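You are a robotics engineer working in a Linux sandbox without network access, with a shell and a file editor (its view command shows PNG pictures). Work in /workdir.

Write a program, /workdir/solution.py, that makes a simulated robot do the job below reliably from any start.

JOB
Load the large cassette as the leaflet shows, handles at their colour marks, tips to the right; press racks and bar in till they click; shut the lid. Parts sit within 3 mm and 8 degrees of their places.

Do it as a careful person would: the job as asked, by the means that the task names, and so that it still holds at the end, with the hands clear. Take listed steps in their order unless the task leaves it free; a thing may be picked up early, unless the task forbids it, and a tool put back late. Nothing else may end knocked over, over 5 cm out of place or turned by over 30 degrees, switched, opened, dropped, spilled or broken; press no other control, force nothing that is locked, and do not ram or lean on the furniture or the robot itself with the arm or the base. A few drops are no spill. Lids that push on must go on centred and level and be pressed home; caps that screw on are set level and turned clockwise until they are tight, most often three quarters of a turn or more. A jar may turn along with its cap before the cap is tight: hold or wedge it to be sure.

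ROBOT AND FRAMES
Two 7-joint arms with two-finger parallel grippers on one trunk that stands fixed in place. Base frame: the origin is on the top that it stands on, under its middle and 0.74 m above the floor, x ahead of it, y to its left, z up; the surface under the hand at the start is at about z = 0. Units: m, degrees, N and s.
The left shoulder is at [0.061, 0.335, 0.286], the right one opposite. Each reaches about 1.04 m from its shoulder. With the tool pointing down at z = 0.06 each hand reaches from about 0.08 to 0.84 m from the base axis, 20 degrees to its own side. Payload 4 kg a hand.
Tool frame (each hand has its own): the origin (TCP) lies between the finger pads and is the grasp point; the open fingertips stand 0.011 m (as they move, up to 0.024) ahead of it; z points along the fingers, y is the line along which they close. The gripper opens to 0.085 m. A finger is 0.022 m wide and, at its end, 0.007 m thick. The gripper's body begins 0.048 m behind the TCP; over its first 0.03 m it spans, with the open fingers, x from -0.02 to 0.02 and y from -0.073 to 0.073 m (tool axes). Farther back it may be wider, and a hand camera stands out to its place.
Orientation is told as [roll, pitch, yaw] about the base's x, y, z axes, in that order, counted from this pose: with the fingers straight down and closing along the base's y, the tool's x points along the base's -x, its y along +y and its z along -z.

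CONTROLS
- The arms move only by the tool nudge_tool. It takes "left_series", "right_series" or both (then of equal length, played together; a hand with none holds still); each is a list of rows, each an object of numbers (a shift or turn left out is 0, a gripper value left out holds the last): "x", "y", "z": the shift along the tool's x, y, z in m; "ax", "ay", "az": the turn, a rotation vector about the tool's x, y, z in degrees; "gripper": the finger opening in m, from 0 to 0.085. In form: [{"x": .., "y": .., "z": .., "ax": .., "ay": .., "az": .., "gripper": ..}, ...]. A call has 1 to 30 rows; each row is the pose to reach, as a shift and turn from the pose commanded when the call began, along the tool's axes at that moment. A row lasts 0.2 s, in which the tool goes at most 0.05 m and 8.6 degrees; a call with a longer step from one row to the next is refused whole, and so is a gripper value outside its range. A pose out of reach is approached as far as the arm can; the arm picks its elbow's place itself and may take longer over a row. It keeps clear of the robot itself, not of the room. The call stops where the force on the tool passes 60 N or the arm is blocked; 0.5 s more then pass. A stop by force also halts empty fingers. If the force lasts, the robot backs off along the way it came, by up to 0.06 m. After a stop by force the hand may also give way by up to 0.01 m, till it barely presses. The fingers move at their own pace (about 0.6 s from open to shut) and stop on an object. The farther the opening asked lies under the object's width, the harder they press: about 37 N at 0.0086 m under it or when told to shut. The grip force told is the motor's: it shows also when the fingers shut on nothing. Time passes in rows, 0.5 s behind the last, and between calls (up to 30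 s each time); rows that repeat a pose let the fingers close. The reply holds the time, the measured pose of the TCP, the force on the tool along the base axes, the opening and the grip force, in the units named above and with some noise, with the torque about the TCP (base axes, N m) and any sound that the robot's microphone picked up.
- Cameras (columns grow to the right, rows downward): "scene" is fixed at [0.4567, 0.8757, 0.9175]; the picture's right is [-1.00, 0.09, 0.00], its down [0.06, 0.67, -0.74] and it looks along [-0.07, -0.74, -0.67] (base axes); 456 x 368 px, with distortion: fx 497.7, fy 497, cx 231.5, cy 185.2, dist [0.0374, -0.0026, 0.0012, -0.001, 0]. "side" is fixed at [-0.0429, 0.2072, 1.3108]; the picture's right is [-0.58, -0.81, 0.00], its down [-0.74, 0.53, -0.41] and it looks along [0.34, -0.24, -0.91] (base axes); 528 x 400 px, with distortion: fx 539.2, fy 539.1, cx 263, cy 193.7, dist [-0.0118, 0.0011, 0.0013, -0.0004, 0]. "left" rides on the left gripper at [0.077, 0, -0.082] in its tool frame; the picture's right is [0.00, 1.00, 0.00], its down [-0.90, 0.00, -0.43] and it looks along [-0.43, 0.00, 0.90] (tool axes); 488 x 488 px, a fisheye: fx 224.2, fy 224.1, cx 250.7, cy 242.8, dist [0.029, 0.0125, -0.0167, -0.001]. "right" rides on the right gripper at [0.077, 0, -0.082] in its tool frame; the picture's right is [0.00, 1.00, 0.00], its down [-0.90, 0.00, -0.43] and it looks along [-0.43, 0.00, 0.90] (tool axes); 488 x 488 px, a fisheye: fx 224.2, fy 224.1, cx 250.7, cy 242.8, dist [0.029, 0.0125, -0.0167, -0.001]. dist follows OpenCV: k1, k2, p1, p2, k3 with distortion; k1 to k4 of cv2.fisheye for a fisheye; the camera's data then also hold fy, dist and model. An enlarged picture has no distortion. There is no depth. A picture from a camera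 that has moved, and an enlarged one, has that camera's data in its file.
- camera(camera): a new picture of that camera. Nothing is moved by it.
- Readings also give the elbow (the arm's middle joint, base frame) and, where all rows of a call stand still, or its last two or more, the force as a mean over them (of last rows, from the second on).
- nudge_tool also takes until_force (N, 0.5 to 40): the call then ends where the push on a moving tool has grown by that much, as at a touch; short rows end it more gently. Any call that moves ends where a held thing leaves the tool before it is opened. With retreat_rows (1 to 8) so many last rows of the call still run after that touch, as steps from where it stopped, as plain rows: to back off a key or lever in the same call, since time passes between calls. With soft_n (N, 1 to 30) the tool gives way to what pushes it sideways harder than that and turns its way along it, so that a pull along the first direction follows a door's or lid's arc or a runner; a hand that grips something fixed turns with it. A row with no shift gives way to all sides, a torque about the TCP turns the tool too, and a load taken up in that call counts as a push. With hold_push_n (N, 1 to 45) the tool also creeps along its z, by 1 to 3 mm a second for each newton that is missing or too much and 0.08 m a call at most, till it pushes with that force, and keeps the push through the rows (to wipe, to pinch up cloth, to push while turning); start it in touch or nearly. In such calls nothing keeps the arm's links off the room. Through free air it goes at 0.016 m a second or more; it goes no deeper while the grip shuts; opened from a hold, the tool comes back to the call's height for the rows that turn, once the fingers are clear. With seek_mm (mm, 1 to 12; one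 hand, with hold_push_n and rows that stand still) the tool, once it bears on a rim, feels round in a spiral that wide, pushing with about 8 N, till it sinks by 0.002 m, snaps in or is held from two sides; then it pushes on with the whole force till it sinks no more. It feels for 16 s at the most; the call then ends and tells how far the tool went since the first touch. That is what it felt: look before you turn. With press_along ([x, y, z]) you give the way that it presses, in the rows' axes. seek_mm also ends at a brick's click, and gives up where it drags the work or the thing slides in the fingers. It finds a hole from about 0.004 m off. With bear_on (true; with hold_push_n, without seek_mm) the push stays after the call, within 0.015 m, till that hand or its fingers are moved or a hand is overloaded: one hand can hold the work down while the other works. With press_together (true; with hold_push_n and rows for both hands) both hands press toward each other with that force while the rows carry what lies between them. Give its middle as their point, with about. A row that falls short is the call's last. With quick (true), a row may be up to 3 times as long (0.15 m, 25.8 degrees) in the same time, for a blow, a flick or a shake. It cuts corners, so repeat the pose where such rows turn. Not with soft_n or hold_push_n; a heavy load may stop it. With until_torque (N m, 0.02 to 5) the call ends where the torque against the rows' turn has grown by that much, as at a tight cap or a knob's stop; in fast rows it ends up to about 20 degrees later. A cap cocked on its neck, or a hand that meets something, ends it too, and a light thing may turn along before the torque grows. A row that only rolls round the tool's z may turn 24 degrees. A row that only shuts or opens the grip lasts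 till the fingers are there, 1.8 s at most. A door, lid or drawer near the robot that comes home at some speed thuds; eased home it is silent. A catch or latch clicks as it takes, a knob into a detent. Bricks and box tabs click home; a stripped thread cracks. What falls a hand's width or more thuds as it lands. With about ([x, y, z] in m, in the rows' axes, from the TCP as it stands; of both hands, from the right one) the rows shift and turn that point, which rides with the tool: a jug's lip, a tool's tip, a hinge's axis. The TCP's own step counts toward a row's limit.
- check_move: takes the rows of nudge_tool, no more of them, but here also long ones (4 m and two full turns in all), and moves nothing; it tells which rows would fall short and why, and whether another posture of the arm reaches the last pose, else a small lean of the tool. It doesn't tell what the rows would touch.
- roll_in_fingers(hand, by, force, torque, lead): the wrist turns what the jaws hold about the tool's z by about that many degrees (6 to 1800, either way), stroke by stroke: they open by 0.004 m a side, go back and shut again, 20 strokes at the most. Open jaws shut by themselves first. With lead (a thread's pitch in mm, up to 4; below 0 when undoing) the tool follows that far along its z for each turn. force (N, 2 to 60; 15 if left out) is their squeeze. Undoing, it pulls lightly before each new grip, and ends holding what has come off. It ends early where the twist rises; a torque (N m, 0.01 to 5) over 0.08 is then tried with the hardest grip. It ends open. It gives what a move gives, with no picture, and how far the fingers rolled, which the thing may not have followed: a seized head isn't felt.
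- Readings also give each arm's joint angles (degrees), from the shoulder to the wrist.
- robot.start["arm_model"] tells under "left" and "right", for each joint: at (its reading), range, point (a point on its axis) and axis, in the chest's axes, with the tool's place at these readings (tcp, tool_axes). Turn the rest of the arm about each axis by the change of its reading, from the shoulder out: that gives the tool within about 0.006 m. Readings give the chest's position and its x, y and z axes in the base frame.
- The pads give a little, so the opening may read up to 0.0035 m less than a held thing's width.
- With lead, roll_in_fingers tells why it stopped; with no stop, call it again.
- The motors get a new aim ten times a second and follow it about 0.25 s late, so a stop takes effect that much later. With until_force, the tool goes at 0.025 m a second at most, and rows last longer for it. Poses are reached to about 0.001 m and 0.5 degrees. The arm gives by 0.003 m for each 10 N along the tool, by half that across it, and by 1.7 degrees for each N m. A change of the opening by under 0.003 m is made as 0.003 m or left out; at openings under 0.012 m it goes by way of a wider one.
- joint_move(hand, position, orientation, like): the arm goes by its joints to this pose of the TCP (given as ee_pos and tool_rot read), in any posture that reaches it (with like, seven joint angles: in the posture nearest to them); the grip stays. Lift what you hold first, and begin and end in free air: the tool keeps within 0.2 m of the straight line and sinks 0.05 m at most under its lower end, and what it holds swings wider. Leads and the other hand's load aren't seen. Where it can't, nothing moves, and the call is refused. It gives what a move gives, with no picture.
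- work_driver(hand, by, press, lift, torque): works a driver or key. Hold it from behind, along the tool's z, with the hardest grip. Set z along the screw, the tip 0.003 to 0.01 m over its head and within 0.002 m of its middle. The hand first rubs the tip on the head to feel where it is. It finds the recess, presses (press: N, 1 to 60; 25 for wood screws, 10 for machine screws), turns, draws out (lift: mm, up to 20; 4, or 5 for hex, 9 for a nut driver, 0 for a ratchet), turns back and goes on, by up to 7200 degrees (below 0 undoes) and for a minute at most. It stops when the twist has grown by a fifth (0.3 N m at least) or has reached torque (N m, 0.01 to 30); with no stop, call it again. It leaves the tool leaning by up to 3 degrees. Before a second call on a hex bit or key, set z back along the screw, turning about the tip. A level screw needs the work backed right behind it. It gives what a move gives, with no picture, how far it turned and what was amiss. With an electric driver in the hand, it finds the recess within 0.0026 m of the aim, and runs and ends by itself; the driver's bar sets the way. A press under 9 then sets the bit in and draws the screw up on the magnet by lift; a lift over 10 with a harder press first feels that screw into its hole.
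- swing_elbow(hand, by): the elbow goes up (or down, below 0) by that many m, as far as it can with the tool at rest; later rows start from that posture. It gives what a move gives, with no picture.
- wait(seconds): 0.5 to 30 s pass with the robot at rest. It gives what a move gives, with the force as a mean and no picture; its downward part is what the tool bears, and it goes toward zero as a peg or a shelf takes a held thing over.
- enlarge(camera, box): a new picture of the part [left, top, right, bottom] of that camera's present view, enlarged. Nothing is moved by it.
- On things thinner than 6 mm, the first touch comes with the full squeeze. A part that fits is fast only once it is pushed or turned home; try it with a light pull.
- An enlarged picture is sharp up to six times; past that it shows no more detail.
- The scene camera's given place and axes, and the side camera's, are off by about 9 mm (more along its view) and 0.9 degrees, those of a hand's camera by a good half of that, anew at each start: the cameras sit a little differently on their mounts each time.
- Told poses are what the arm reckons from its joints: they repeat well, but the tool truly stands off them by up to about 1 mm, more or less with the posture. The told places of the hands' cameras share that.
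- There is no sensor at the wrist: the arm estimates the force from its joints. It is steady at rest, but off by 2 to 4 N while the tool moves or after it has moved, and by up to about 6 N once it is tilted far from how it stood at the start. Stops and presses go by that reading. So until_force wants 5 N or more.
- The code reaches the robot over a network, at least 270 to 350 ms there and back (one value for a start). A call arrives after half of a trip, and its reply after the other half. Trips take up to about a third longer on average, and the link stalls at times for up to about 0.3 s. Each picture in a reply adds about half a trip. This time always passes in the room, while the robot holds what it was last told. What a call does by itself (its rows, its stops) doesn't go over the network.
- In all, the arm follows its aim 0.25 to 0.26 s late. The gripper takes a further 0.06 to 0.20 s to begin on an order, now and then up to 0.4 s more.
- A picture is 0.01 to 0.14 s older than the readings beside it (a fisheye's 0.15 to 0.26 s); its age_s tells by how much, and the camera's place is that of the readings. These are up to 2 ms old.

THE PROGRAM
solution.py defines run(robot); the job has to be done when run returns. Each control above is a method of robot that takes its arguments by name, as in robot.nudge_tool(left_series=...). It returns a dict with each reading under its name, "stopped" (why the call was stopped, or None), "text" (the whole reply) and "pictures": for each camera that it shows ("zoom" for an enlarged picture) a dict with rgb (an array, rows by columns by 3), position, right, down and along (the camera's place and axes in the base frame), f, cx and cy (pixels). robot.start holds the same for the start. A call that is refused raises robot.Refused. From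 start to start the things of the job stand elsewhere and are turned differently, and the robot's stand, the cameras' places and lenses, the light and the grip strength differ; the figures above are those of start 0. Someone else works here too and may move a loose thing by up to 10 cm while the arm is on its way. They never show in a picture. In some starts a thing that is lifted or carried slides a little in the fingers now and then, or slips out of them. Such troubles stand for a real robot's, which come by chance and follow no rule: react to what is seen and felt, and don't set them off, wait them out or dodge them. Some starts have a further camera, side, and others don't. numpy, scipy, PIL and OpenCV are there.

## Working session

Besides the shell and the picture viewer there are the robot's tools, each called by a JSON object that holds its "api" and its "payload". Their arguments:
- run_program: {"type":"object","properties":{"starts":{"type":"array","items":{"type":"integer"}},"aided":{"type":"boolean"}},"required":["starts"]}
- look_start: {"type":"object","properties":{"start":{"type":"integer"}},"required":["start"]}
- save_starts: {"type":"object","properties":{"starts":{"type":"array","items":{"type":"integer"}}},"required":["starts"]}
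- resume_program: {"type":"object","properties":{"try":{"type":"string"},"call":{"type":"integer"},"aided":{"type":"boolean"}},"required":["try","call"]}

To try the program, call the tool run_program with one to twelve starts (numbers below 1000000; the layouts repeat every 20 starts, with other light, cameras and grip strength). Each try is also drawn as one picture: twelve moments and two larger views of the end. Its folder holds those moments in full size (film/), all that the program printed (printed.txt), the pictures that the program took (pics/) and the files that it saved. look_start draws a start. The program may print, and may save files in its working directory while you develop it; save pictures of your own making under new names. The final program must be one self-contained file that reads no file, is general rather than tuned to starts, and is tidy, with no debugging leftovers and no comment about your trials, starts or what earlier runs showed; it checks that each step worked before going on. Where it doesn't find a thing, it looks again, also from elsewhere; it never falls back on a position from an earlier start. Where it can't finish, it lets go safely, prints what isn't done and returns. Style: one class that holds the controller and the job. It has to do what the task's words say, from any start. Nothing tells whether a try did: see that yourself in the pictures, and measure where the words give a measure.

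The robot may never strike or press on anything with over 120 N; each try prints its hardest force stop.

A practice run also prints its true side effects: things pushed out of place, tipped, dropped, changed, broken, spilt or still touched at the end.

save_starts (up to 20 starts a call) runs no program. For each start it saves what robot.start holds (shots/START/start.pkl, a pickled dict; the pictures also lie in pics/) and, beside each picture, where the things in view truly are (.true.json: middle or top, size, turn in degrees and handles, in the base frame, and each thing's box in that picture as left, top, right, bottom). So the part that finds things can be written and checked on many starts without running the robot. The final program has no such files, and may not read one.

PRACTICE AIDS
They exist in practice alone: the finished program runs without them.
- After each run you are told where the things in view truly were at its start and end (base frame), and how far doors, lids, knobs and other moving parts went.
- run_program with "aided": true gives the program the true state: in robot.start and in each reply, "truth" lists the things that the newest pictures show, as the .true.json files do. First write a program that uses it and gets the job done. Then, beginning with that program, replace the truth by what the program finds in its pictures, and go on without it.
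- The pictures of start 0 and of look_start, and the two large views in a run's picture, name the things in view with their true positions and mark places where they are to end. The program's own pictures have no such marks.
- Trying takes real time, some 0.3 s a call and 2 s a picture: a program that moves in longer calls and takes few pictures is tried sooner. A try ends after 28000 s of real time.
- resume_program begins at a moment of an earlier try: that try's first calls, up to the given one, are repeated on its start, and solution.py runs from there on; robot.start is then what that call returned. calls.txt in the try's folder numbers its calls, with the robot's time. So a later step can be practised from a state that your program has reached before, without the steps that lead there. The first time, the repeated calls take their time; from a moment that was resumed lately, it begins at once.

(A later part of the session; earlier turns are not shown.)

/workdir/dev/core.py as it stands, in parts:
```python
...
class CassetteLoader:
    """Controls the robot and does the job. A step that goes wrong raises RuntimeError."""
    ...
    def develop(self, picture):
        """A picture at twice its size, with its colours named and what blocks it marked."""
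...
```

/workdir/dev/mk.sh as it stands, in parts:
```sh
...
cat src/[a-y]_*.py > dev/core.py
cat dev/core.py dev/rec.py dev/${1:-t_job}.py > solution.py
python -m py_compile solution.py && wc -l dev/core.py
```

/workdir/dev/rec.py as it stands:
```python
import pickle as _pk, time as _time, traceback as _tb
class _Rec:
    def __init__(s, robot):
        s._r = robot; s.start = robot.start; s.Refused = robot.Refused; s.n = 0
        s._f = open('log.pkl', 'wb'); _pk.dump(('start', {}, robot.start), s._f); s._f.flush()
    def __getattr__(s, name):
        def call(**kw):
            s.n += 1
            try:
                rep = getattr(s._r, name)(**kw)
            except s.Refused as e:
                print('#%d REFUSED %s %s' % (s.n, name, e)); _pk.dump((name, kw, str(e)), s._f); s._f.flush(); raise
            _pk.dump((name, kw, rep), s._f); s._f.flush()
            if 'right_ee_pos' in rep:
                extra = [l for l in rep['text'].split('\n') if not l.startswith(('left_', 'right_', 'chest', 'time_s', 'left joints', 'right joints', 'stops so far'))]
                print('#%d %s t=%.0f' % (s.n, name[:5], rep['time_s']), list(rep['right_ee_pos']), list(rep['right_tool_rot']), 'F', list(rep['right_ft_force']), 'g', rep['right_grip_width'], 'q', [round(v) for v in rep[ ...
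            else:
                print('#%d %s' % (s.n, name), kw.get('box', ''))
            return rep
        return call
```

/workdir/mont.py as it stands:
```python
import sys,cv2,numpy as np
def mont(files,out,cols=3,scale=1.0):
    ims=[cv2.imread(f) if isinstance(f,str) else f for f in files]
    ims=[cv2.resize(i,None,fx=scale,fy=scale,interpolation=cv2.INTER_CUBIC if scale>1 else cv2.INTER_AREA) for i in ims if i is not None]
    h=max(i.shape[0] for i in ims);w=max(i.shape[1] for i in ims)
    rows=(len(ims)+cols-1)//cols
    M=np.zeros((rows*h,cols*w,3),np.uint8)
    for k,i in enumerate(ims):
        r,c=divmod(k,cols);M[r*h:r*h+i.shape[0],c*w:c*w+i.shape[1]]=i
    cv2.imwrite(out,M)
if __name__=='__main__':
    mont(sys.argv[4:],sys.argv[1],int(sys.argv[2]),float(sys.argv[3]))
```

```bash
cd /workdir; python - <<'E'
s=open('dev/rec.py').read()
s=s.replace("class _Rec:","_tf = open('trace.txt', 'w')\n_print = print\ndef _tr(*a): _print(*a, file=_tf, flush=True)\nclass _Rec:")
s=s.replace("print('#%d","_tr('#%d")
open('dev/rec.py','w').write(s)
E
cat > dev/lg.py <<'E'
import pickle,glob,sys,time
from core import *
np.set_printoptions(precision=4,suppress=True,linewidth=200)
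sys.path.insert(0,'/workdir')
from mont import mont
def load(run,start):
    f=open(sorted(glob.glob(f'/workdir/runs/{run}_start{start}/log.pkl'))[-1],'rb'); out=[]
    while True:
        try: out.append(pickle.load(f))
        except EOFError: return out
class Stub:
    def __init__(s,start): s.start=start
def views_of(log,s,pick=None):
    """develop all pictures; returns list of (call, view)"""
    out=[]
    for n,(name,kw,rep) in enumerate(log):
        if isinstance(rep,str): continue
        if 'right_ee_pos' in rep: s.reading=rep
        if name in('camera','enlarge') and (pick is None or n in pick):
            v=s.develop(list(rep['pictures'].values())[0]); v.truth=rep.get('truth'); v.n=n; v.reading=s.reading; out.append(v)
    return out
def truths(log):
    T={}
    for name,kw,rep in log:
        for x in (rep.get('truth') or []) if not isinstance(rep,str) else []: T[(x['name'],tuple(x['centre']))]=x
    return list(T.values())
def bgr(v): return (v.rgb[:,:,::-1].clip(0,1.4)*180).astype(np.uint8)
COL=dict(red=(0,0,255),orange=(0,140,255),yellow=(0,255,255),green=(0,200,0),teal=(200,200,0),blue=(255,50,0),purple=(255,0,200),black=(0,0,0))
def labels(v):
    im=np.full(v.rgb.shape,160,np.uint8); im[v.table]=(225,255,225)
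    for k,m in v.masks.items(): im[m]=COL[k]
    im[v.blind]=im[v.blind]//2+np.array([60,30,60],np.uint8)
    return im
E
cat > dev/t1.py <<'E'
from lg import *
log=load('007',sys.argv[1]); s=CassetteLoader(Stub(log[0][2])); V=views_of(log,s)
print(len(V),s.balance)
sel=[V[int(i)] for i in sys.argv[2:]]
mont([bgr(v) for v in sel]+[labels(v) for v in sel],'/workdir/v/a.png',len(sel),0.42)
E
cd dev; python t1.py 19 0 2 4 15
```

```text
17 [1.8109 1.7958 1.7231]
```

View /workdir/v/a.png

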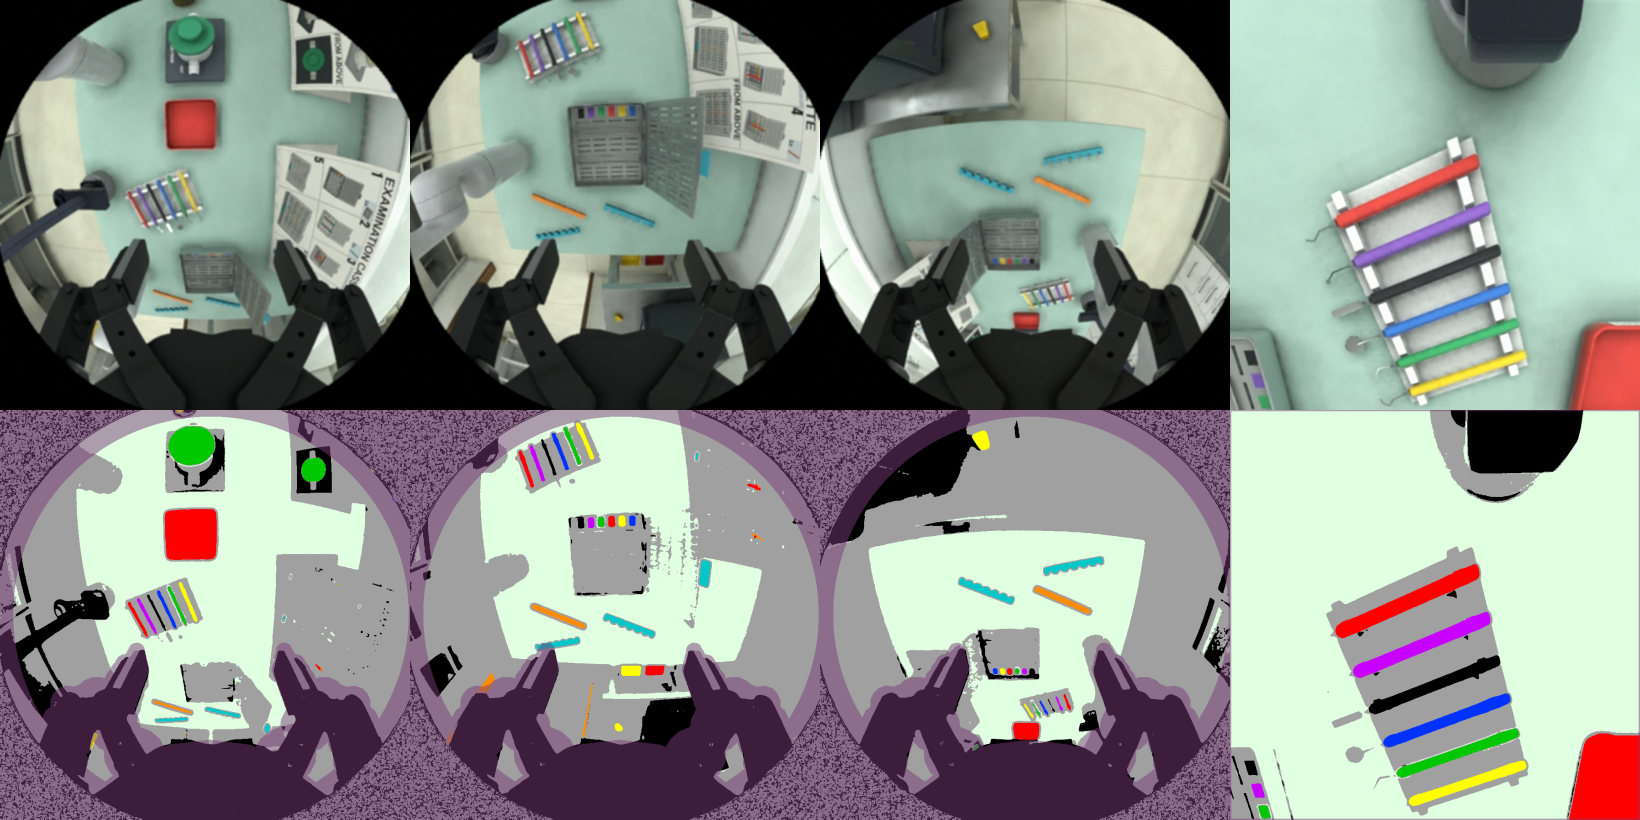

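```bash
cd /workdir; ls; ls src dev; cat src/a_head.py
```

```text
__pycache__
dev
mont.py
pics
runs
shots
show_truth.py
solution.py
src
start0
v
dev:
cal0.py
cal1.py
cal2.py
col.py
core.py
ex_base.py
geo.py
lg.py
meas.py
mk.sh
pk.py
rec.py
t.py
t0.py
t1.py
t_survey.py
x0.npy
x1.npy
x2.npy

src:
a_head.py
b_arm.py
c_see.py
"""Load the large instrument cassette as its leaflet shows, and shut the lid.

The right arm does the work, guided by its hand camera; the left arm stands aside.
Lengths are in metres, angles in degrees, and a pose is a 4 x 4 matrix.

The cassette's frame has its origin on the table, x to the right and y towards the hinge.
A part's frame has its origin in its middle and x along it (towards an instrument's tip).
"""
import itertools
from types import SimpleNamespace

import cv2
import numpy as np
from scipy import ndimage
from scipy.spatial.transform import Rotation

X, Y, Z = np.eye(3)
DOWN = np.diag([-1.0, 1.0, -1.0, 1.0])

# The robot.
SHOULDER = np.array([0.06, -0.335, 0.286])
UPPER_ARM, FOREARM, HAND = 0.4208, 0.3143, 0.3095
JOINT_SIGNS = np.array([1, 1, -1, 1, -1, 1, -1])
SWIVELS = np.radians(np.arange(-40, 41, 10))
LEFT_PARK = (0.25, 0.58, 0.40)
WIDE_OPEN = 0.085

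# The room.
CEILING = 0.36
CELL = 0.02
ROOM_CORNER = np.array([-0.2, -1.1, 0.0])
ROOM_CELLS = (55, 85, 28)
SURVEY_SPOTS = ((0.33, 0.17), (0.33, -0.04), (0.36, -0.25), (0.33, -0.46), (0.26, -0.67))

# Hue and least saturation of each colour, once the table is balanced to TABLE_RGB.
TABLE_RGB = np.array([0.838, 1.0, 0.919])
HUES = {"red": (3, 0.33), "orange": (30, 0.42), "yellow": (52, 0.40), "green": (141, 0.36),
        "teal": (186, 0.39), "blue": (215, 0.37), "purple": (264, 0.23)}
HANDLE_COLOURS = ("black", "purple", "green", "red", "yellow", "blue")

# The cassette.
FLOOR = 0.006
ROWS = (np.arange(6) - 2.5) * 0.025
MARK_X = -0.083
SLOTS_X = (-0.060, -0.014, 0.0, 0.014, 0.060, 0.072, 0.084)
SLOTS_Y = (-0.060, -0.020, 0.020, 0.060)
RACK_X, RACK_Z = 0.037, 0.0148
HANDLE_X, HANDLE_Z = -0.015, 0.019
BAR_Z = 0.030
HINGE = (0.0, 0.092, 0.037)
LID_OPEN = 112.0


def frame(shift=(0, 0, 0), turn=(0, 0, 0)):
    """Poses from shifts and rotation vectors."""
    shift, turn = np.broadcast_arrays(np.asarray(shift, float), np.asarray(turn, float))
    pose = np.zeros(shift.shape[:-1] + (4, 4))
    turns = Rotation.from_rotvec(np.radians(turn).reshape(-1, 3))
    pose[..., :3, :3] = turns.as_matrix().reshape(shift.shape + (3,))
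    pose[..., :3, 3] = shift
    pose[..., 3, 3] = 1
    return pose


def inverse(pose):
    return np.linalg.inv(pose)


def offset(origin, pose):
    """Shift and rotation vector that lead from origin to pose, along the origin's axes."""
    step = inverse(origin) @ pose
    return np.r_[step[:3, 3], Rotation.from_matrix(step[:3, :3]).as_rotvec(degrees=True)]


def moved(pose, points):
    """Points (n x 3) carried by a pose, or by each of several."""
    return np.asarray(points) @ np.swapaxes(pose[..., :3, :3], -1, -2) + pose[..., None, :3, 3]


def length(vectors):
    return np.linalg.norm(vectors, axis=-1)


def unit(vectors):
    return vectors / np.maximum(length(vectors), 1e-9)[..., None]


def wrap(angle):
    return (angle + 180) % 360 - 180


def bearing(vectors):
    return np.degrees(np.arctan2(vectors[..., 1], vectors[..., 0]))


def grid(*axes):
    """All combinations of the given values, one to a row."""
    return np.stack(np.meshgrid(*axes, indexing="ij"), -1).reshape(-1, len(axes)).astype(float)


def box(pose, middle, half, rounding=0.0):
    """A solid: a box about a point in the given frame, with a layer all round it."""
    return SimpleNamespace(pose=pose @ frame(middle), half=np.array(half), rounding=rounding)


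def corners(solid, extra=0.0):
    half = solid.half + solid.rounding + extra
    return moved(solid.pose, grid((-1, 1), (-1, 1), (-1, 1)) * half)


def prism(outline, half_depth, axis):
    """A flat outline drawn out along an axis: its faces, and points along its edges."""
    count = len(outline)
    vertices = np.vstack([np.insert(outline, axis, side * half_depth, axis=1) for side in (-1, 1)])
    sides = [[i, (i + 1) % count, count + (i + 1) % count, count + i] for i in range(count)]
    rims = []
    for side in sides:
        for first, second in zip(vertices[side[:3]], vertices[side[1:]]):
            steps = int(np.ceil(length(second - first) / 0.002))
            rims.append(first + np.outer((np.arange(steps) + 0.5) / steps, second - first))
    return SimpleNamespace(vertices=vertices, rims=np.vstack(rims), half=vertices.max(0),
                           faces=sides + [list(range(count)), list(range(count, 2 * count))])


def settle(misfit, slack, noise, start):
    """Robust least squares: values within about their slack of 0 that make misfit small."""
    slack = np.asarray(slack, float)
    values = start / slack
    for _ in range(4):
        errors = misfit(values * slack)
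        slopes = np.stack([(misfit((values + 0.01 * nudge) * slack) - errors) / 0.01
                           for nudge in np.eye(len(slack))], 1)
        weighted = slopes.T * (0.1 / (noise ** 2 + errors ** 2))
        values = values - np.linalg.solve(weighted @ slopes + np.eye(len(slack)),
                                          weighted @ errors + values)
    return values * slack


def sample(image, pixels):
    """An image's values at pixels (column, row), interpolated."""
    return ndimage.map_coordinates(image, np.moveaxis(pixels[..., ::-1], -1, 0), order=1,
                                   mode="nearest")


def lookup(mask, pixels):
    """A mask's values at pixels (column, row); beyond the picture, those at its border."""
    column, row = np.moveaxis(np.rint(pixels).astype(int).clip(0, len(mask) - 1), -1, 0)
    return mask[row, column]


def grown(mask, radius):
    """A mask widened by so many pixels."""
    return cv2.distanceTransform((~mask).astype(np.uint8), cv2.DIST_L2, 3) <= radius


ROUND = np.radians(np.arange(16) * 22.5)
NOTCH = [(-7.2, 8.8), (-5.3, 6.1), (-5.3, 4.4), (-4.6, 1.75), (-2.65, -0.2), (0, -0.9),
         (2.65, -0.2), (4.6, 1.75), (5.3, 4.4), (5.3, 6.1), (7.2, 8.8)]
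RACK = prism(np.array([(78, 8.8), (78, -8.8), (-78, -8.8), (-78, 8.8)]
                      + [(1000 * row + x, z) for row in ROWS for x, z in NOTCH]) / 1000, 0.006, 1)
BAR = prism(np.array([(-86, -7), (86, -7), (86, 7), (-86, 7)]) / 1000, 0.005, 2)
HANDLE = prism(0.005 * np.c_[np.cos(ROUND), np.sin(ROUND)], 0.060, 0)
TAB = prism(np.array([(-20, -9.5), (20, -9.5), (20, 9.5), (-20, 9.5)]) / 1000, 0.002, 2)
```

```bash
cd /workdir; cat src/b_arm.py
```

```text
class CassetteLoader:
    """Controls the robot and does the job. A step that goes wrong raises RuntimeError."""

    def __init__(self, robot):
        self.robot = robot
        self.reading = robot.start
        self.opening = WIDE_OPEN
        self.lens = robot.start["pictures"]["right"]
        self.mount = inverse(self.tool) @ self.told_eye(self.lens)
        self.mount_error = np.eye(4)
        self.balance = None
        self.room = None
        self.survey_views = []
        self.cassette = None
        self.marks = HANDLE_COLOURS
        self.lid_angle = LID_OPEN
        self.rest = None
        self.held = None
        self.grasp = None
        self.racks = [self.new_part(name, "teal", RACK) for name in ("first rack", "second rack")]
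        self.instruments = [self.new_part(f"{colour} instrument", colour, HANDLE)
                            for colour in HANDLE_COLOURS]
        self.bar = self.new_part("holding bar", "orange", BAR)
        self.parts = self.racks + self.instruments + [self.bar]

    @staticmethod
    def new_part(name, colour, shape):
        return SimpleNamespace(name=name, colour=colour, shape=shape, pose=None, place=None,
                               views=[], clicked=False, done=False)

    # ------------------------------------------------------------------ moving

    def pose_of(self, hand):
        turn = Rotation.from_euler("xyz", self.reading[f"{hand}_tool_rot"], degrees=True)
        return frame(self.reading[f"{hand}_ee_pos"], turn.as_rotvec(degrees=True)) @ DOWN

    @property
    def tool(self):
        return self.pose_of("right")

    @property
    def force(self):
        return np.array(self.reading["right_ft_force"])

    def nudge(self, steps, hand="right", **options):
        """Play steps (shift and turn along the tool's axes); True if nothing stopped them."""
        rows = [dict(zip(("x", "y", "z", "ax", "ay", "az"), map(float, step))) for step in steps]
        self.reading = self.robot.nudge_tool(**{f"{hand}_series": rows}, **options)
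        return not self.reading["stopped"]

    def set_fingers(self, opening):
        self.opening = opening
        self.reading = self.robot.nudge_tool(right_series=[{"gripper": float(opening)}])

    def follow(self, poses, hand="right"):
        """Run through closely spaced poses in free air."""
        for batch in np.array_split(poses, -(-len(poses) // 20)):
            start = self.pose_of(hand)
            if not self.nudge([offset(start, pose) for pose in batch], hand):
                raise RuntimeError(self.reading["stopped"])
            miss = offset(batch[-1], self.pose_of(hand))
            if length(miss[:3]) > 0.006 or length(miss[3:]) > 2.5:
                raise RuntimeError("the arm fell short")

    def glide(self, *goals, step=0.02):
        """Go straight from one pose to the next."""
        stops = (self.tool,) + goals
        self.follow(np.concatenate([self.line(a, b, step) for a, b in zip(stops, stops[1:])]))

    def feel(self, goal, force):
        """Go slowly towards a pose; True if the hand met something on the way."""
        steps = [offset(self.tool, pose) for pose in self.line(self.tool, goal, 0.003)]
        return not self.nudge(steps[:30], until_force=force)

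    @staticmethod
    def line(start, goal, step):
        """Evenly spaced poses from start (left out) to goal."""
        change = offset(start, goal)
        count = int(max(length(change[:3]) / step, length(change[3:]) / 7)) + 1
        steps = np.outer(np.arange(1, count + 1) / count, change)
        return start @ frame(steps[:, :3], steps[:, 3:])

    def repose(self, goal):
        """Go by the joints to a pose high above the table, into an easy posture."""
        joints, _, cost = self.postures(goal[None])
        turn = Rotation.from_matrix((goal @ DOWN)[:3, :3]).as_euler("xyz", degrees=True)
        self.reading = self.robot.joint_move(hand="right", position=goal[:3, 3].tolist(),
                                             orientation=turn.tolist(), like=joints[0].tolist())

    def park_left_arm(self):
        start = self.pose_of("left")
        raised = frame((LEFT_PARK[2] - start[2, 3]) * Z) @ start
        self.follow(np.concatenate([self.line(start, raised, 0.04),
                                    self.line(raised, frame(LEFT_PARK) @ DOWN, 0.04)]), "left")

    # ------------------------------------------------------------------ the arm and its room

    @staticmethod
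    def fingertip(opening):
        """How far the fingertips stand ahead of the grasp point."""
        return np.sqrt(0.0575 ** 2 - (opening / 2 - 0.0055) ** 2) - 0.0335

    def hand_balls(self, opening):
        """Balls (x, y, z, radius) that fill the hand, in the tool frame."""
        pad, tip = opening / 2, self.fingertip(opening)
        crank = (0.056 + 0.15 * pad, -0.066 - 0.45 * pad)
        links = [((pad + 0.0035, tip - 0.003), (pad + 0.0035, tip - 0.035), 0.0035, 0.0078, 9, 4),
                 ((pad + 0.009, tip - 0.012), (pad + 0.010, tip - 0.038), 0.005, 0.003, 5, 2),
                 ((pad + 0.008, tip - 0.044), (pad + 0.0255, tip - 0.051), 0.008, 0.007, 3, 2),
                 ((pad + 0.0255, tip - 0.051), crank, 0.008, 0.006, 5, 2),
                 ((pad + 0.008, tip - 0.047), (0.013, -0.07), 0.009, 0.011, 4, 2),
                 (crank, (0.03, -0.085), 0.012, 0.006, 3, 2)]
        balls = [(x, side * y, z, radius)
                 for start, end, radius, reach, along, across in links
                 for y, z in np.linspace(start, end, along)
                 for x in np.linspace(-reach, reach, across) for side in (-1, 1)]
        balls += [(0, 0, z, 0.039) for z in (-0.087, -0.11, -0.135)]
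        balls += [(0, 0, z, 0.048) for z in (-0.17, -0.2, -0.23, -0.26, -0.29, -0.32)]
        balls += [(0.077, 0, -0.095, 0.027), (0.05, 0, -0.12, 0.027)]
        balls += [(0.06, y, -0.17, 0.03) for y in (-0.025, 0, 0.025)]
        return np.array(balls)

    @staticmethod
    def part_balls(part, grasp):
        """Balls that fill a part that is held, in the tool frame."""
        half = part.shape.half
        radius = half[1:].mean()
        front = half[0] + (0.043 if part.shape is HANDLE else 0)
        spine = np.outer(np.linspace(radius - half[0], front - radius, 22), X)
        return np.c_[moved(inverse(grasp), spine), np.full(len(spine), radius)]

    def lid_pose(self, angle):
        """The lid's frame: its origin on the hinge, and the tab along -y."""
        return self.cassette @ frame(HINGE, -np.multiply.outer(angle, X))

    def lid_solid(self):
        return box(self.lid_pose(self.lid_angle), (0, -0.092, 0), (0.102, 0.09, 0.002))

    def cassette_solids(self):
        solids = [box(self.cassette, (0, 0, 0.003), (0.102, 0.09, 0.003))]
        for side in (-1, 1):
            solids += [box(self.cassette, (side * 0.1003, 0, 0.0175), (0.0018, 0.09, 0.0175)),
                       box(self.cassette, (0, side * 0.0883, 0.0175), (0.102, 0.0018, 0.0175)),
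                       box(self.cassette, (0, side * 0.083, 0.028), (0.011, 0.004, 0.006)),
                       box(self.cassette, (side * RACK_X, 0, 0.0085), (0.0095, 0.0815, 0.0025))]
        return solids

    def part_solids(self, part):
        if part.shape is HANDLE:
            return [box(part.pose, (0, 0, 0), (0.056, 0, 0), 0.005),
                    box(part.pose, (0.081, 0, 0), (0.021, 0.007, 0.003))]
        return [box(part.pose, (0, 0, 0), part.shape.half)]

    def loose_solids(self, without=None):
        """The parts, the instrument rest and the cassette's tray, as far as they are known."""
        solids = [solid for part in self.parts for solid in (
            self.part_solids(part) if part.pose is not None and part is not without else ())]
        if self.rest is not None:
            solids.append(box(self.rest, (0, 0, 0.002), (0.065, 0.098, 0.002)))
            solids += [box(self.rest, (x, 0, 0.01), (0.004, 0.098, 0.01)) for x in (-0.048, 0.048)]
        return solids + (self.cassette_solids() if self.cassette is not None else [])

    def solids(self, without=None, lid=True):
        """All that is known to be in the hand's way."""
        base = np.eye(4)
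        solids = [box(base, (0.3, 0, -0.5), (2, 2, 0.5)),
                  box(base, (-0.02, 0, 0.4), (0, 0, 0.4), 0.06)]
        for y in (-SHOULDER[1], SHOULDER[1]):
            solids += [box(base, (SHOULDER[0], y, 0.1), (0, 0, 0.1), 0.05),
                       box(base, (SHOULDER[0], y, 0.3), (0, 0, 0.05), 0.072)]
        if lid and self.cassette is not None:
            solids += [self.lid_solid(),
                       box(self.lid_pose(self.lid_angle), (0, -0.19, 0), (0.02, 0.01, 0.003))]
        return solids + self.loose_solids(without)

    @staticmethod
    def distance(points, solids):
        """How far each point is from the nearest solid; below 0 inside one."""
        nearest = np.full(points.shape[:-1], np.inf)
        for solid in solids:
            over = np.abs((points - solid.pose[:3, 3]) @ solid.pose[:3, :3]) - solid.half
            gap = length(over.clip(0)) + over.max(-1).clip(None, 0) - solid.rounding
            nearest = np.minimum(nearest, gap)
        return nearest

    def room_distance(self, points):
        """How far each point is from space that has not been seen to be empty."""
        if self.room is None:
            return points[..., 2] - CEILING
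        cells = np.moveaxis((points - ROOM_CORNER) / CELL, -1, 0)
        return ndimage.map_coordinates(self.room, cells, order=1, mode="nearest")

    @staticmethod
    def twist(poses):
        """The hand's turn about the vertical, counted from the middle of the last joint's range."""
        wrist = poses[..., :3, 3] - HAND * poses[..., :3, 2]
        return wrap(CassetteLoader.coordinates(poses)[..., 5] - bearing(wrist - SHOULDER) - 180)

    @staticmethod
    def coordinates(poses):
        """Tool poses as position, lean from the vertical (two values) and yaw."""
        lean = np.degrees(np.arccos(-poses[..., 2, 2].clip(-1, 1)))[..., None]
        lean = lean * unit(np.cross(-Z, poses[..., :3, 2]))
        yaw = bearing((frame(turn=-lean) @ poses @ DOWN)[..., :3, 0])
        return np.concatenate([poses[..., :3, 3], lean[..., :2], yaw[..., None]], -1)

    @staticmethod
    def poses_at(coordinates):
        lean = frame(coordinates[..., :3], coordinates[..., 3:] * (1, 1, 0))
        return lean @ frame(turn=coordinates[..., 3:] * Z) @ DOWN

    def postures(self, poses):
        """For each tool pose, the easiest posture: its joint angles, its elbow and its cost."""
        wrist = (poses[:, :3, 3] - HAND * poses[:, :3, 2] - SHOULDER)[:, None]
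        span, out = length(wrist), unit(wrist)
        side = unit(np.cross(Z, out))
        raised = np.cross(out, side) * np.cos(SWIVELS)[:, None] + side * np.sin(SWIVELS)[:, None]
        spread = ((UPPER_ARM ** 2 + span ** 2 - FOREARM ** 2) / (2 * UPPER_ARM * span)).clip(-1, 1)
        upper = out * spread[..., None] + raised * np.sqrt(1 - spread ** 2)[..., None]
        fore, hinge = unit(wrist - UPPER_ARM * upper), np.cross(raised, out)

        def euler(turn, near):
            angles = np.stack([bearing(turn[..., :3, 2]),
                               np.degrees(np.arccos(turn[..., 2, 2].clip(-1, 1))),
                               bearing(turn[..., 2, :2] * (-1, 1))], -1)
            other = abs(wrap(angles[..., :1] - near)) > 90
            return wrap(np.where(other, angles * (1, -1, 1) + (180, 0, 180), angles))

        upper_axes, fore_axes = (np.stack([np.cross(hinge, link), hinge, link], -1)
                                 for link in (upper, fore))
        hand_axes = fore_axes.swapaxes(-1, -2) @ (poses[:, None, :3, :3] * (-1, -1, 1))
        bend = np.degrees(np.arccos((upper * fore).sum(-1).clip(-1, 1)))
        joints = JOINT_SIGNS * np.concatenate([euler(upper_axes, bearing(wrist)[..., None]),
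                                               bend[..., None], euler(hand_axes, 0)], -1)
        twist = self.twist(poses)[:, None]
        roll = twist + wrap(joints[..., 6] - twist)
        excess = [(0.275 - span) / 0.009, (span - 0.69) / 0.011, (abs(roll) - 135) / 12,
                  (abs(joints[..., 5]) - 95) / 6, (12 - joints[..., 1]) / 25]
        cost = sum(np.maximum(over, 0) ** 2 for over in excess) + 3 * SWIVELS ** 2
        best = np.arange(len(poses)), cost.argmin(1)
        return joints[best], SHOULDER + UPPER_ARM * upper[best], cost[best]

    def strain(self, poses, balls, solids, margin):
        """Costs of tool poses (n x 3): for the posture, for known solids and for unseen space."""
        _, elbow, posture = self.postures(poses)
        wrist = poses[:, :3, 3] - HAND * poses[:, :3, 2]
        forearm = np.stack([wrist + share * (elbow - wrist) for share in (0.2, 0.45, 0.7, 1)], 1)
        points = np.concatenate([moved(poses, balls[:, :3]), forearm], 1)
        radii = np.r_[balls[:, 3], np.full(4, 0.06)]
        gaps = self.distance(points, solids) - radii
        known = 10 * np.maximum(1 - gaps / (margin + 0.25 * radii), 0).max(1) ** 2
        unseen = np.maximum(0.5 * margin + 1.2 * radii - self.room_distance(points), 0).max(1)
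        return np.c_[posture, known, 150 * unseen]

    def travel(self, goal):
        """Take the hand, and what it holds, to a pose by a short, low and clear way."""
        balls = self.hand_balls(self.reading["right_grip_width"])
        if self.held:
            balls = np.r_[balls, self.part_balls(self.held, self.grasp)]
        solids = self.solids(without=self.held)
        ends = np.array([self.tool, goal])
        start, end = self.coordinates(ends)
        twists = self.twist(ends)
        roll = self.reading["right_joint angles"][6]
        swing = twists[1] - roll - wrap(twists[0] - roll)
        end[5] = start[5] + swing + wrap(end[5] - start[5] - swing)
        allowed = self.strain(ends, balls, solids, 0.012).max(0) + 0.5
        pace = 0.03 if self.held else 0.04
        legs = {}

        def leg(a, b):
            key = tuple(np.r_[a, b].round(4))
            if key not in legs:
                count = int(max(length(b[:3] - a[:3]) / pace, abs(b[3:] - a[3:]).sum() / 7.5)) + 1
                poses = self.poses_at(np.linspace(a, b, 2 * count + 1)[1:])
                excess = self.strain(poses, balls, solids, 0.012).max(0) - allowed
                legs[key] = poses[1::2], excess.clip(0).sum()
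            return legs[key]

        ring = np.radians(np.arange(0, 360, 45))
        asides = [np.zeros(6)] + [reach * np.r_[np.cos(angle), np.sin(angle), 0, 0, 0, 0]
                                  for reach in (0.07, 0.16) for angle in ring]
        routes = []
        for height, out, back in itertools.product(
                (0, 0.1, 0.14, 0.19, 0.25, 0.3, CEILING + 0.05), asides, asides):
            route = np.array([start, start + out, end + back, end])
            route[1:3, 2] = route[1:3, 2].clip(height)
            effort = length(np.diff(route[:, :3], axis=0)).sum()
            routes.append((effort + 0.03 * (out.any() + back.any()) + bool(self.held) * height,
                           route))
        best_cost, best_route = np.inf, None
        for cost, route in sorted(routes, key=lambda entry: entry[0]):
            for first in (0, 2, 1):
                if cost < best_cost:
                    cost += 0.3 * leg(route[first], route[first + 1])[1]
            if cost < best_cost:
                best_cost, best_route = cost, route
        if best_cost > 6:
            raise RuntimeError("no clear way for the hand")
        self.follow(np.concatenate([leg(a, b)[0] for a, b in zip(best_route, best_route[1:])
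                                    if abs(a - b).max() > 1e-6] or [[goal]]))
```

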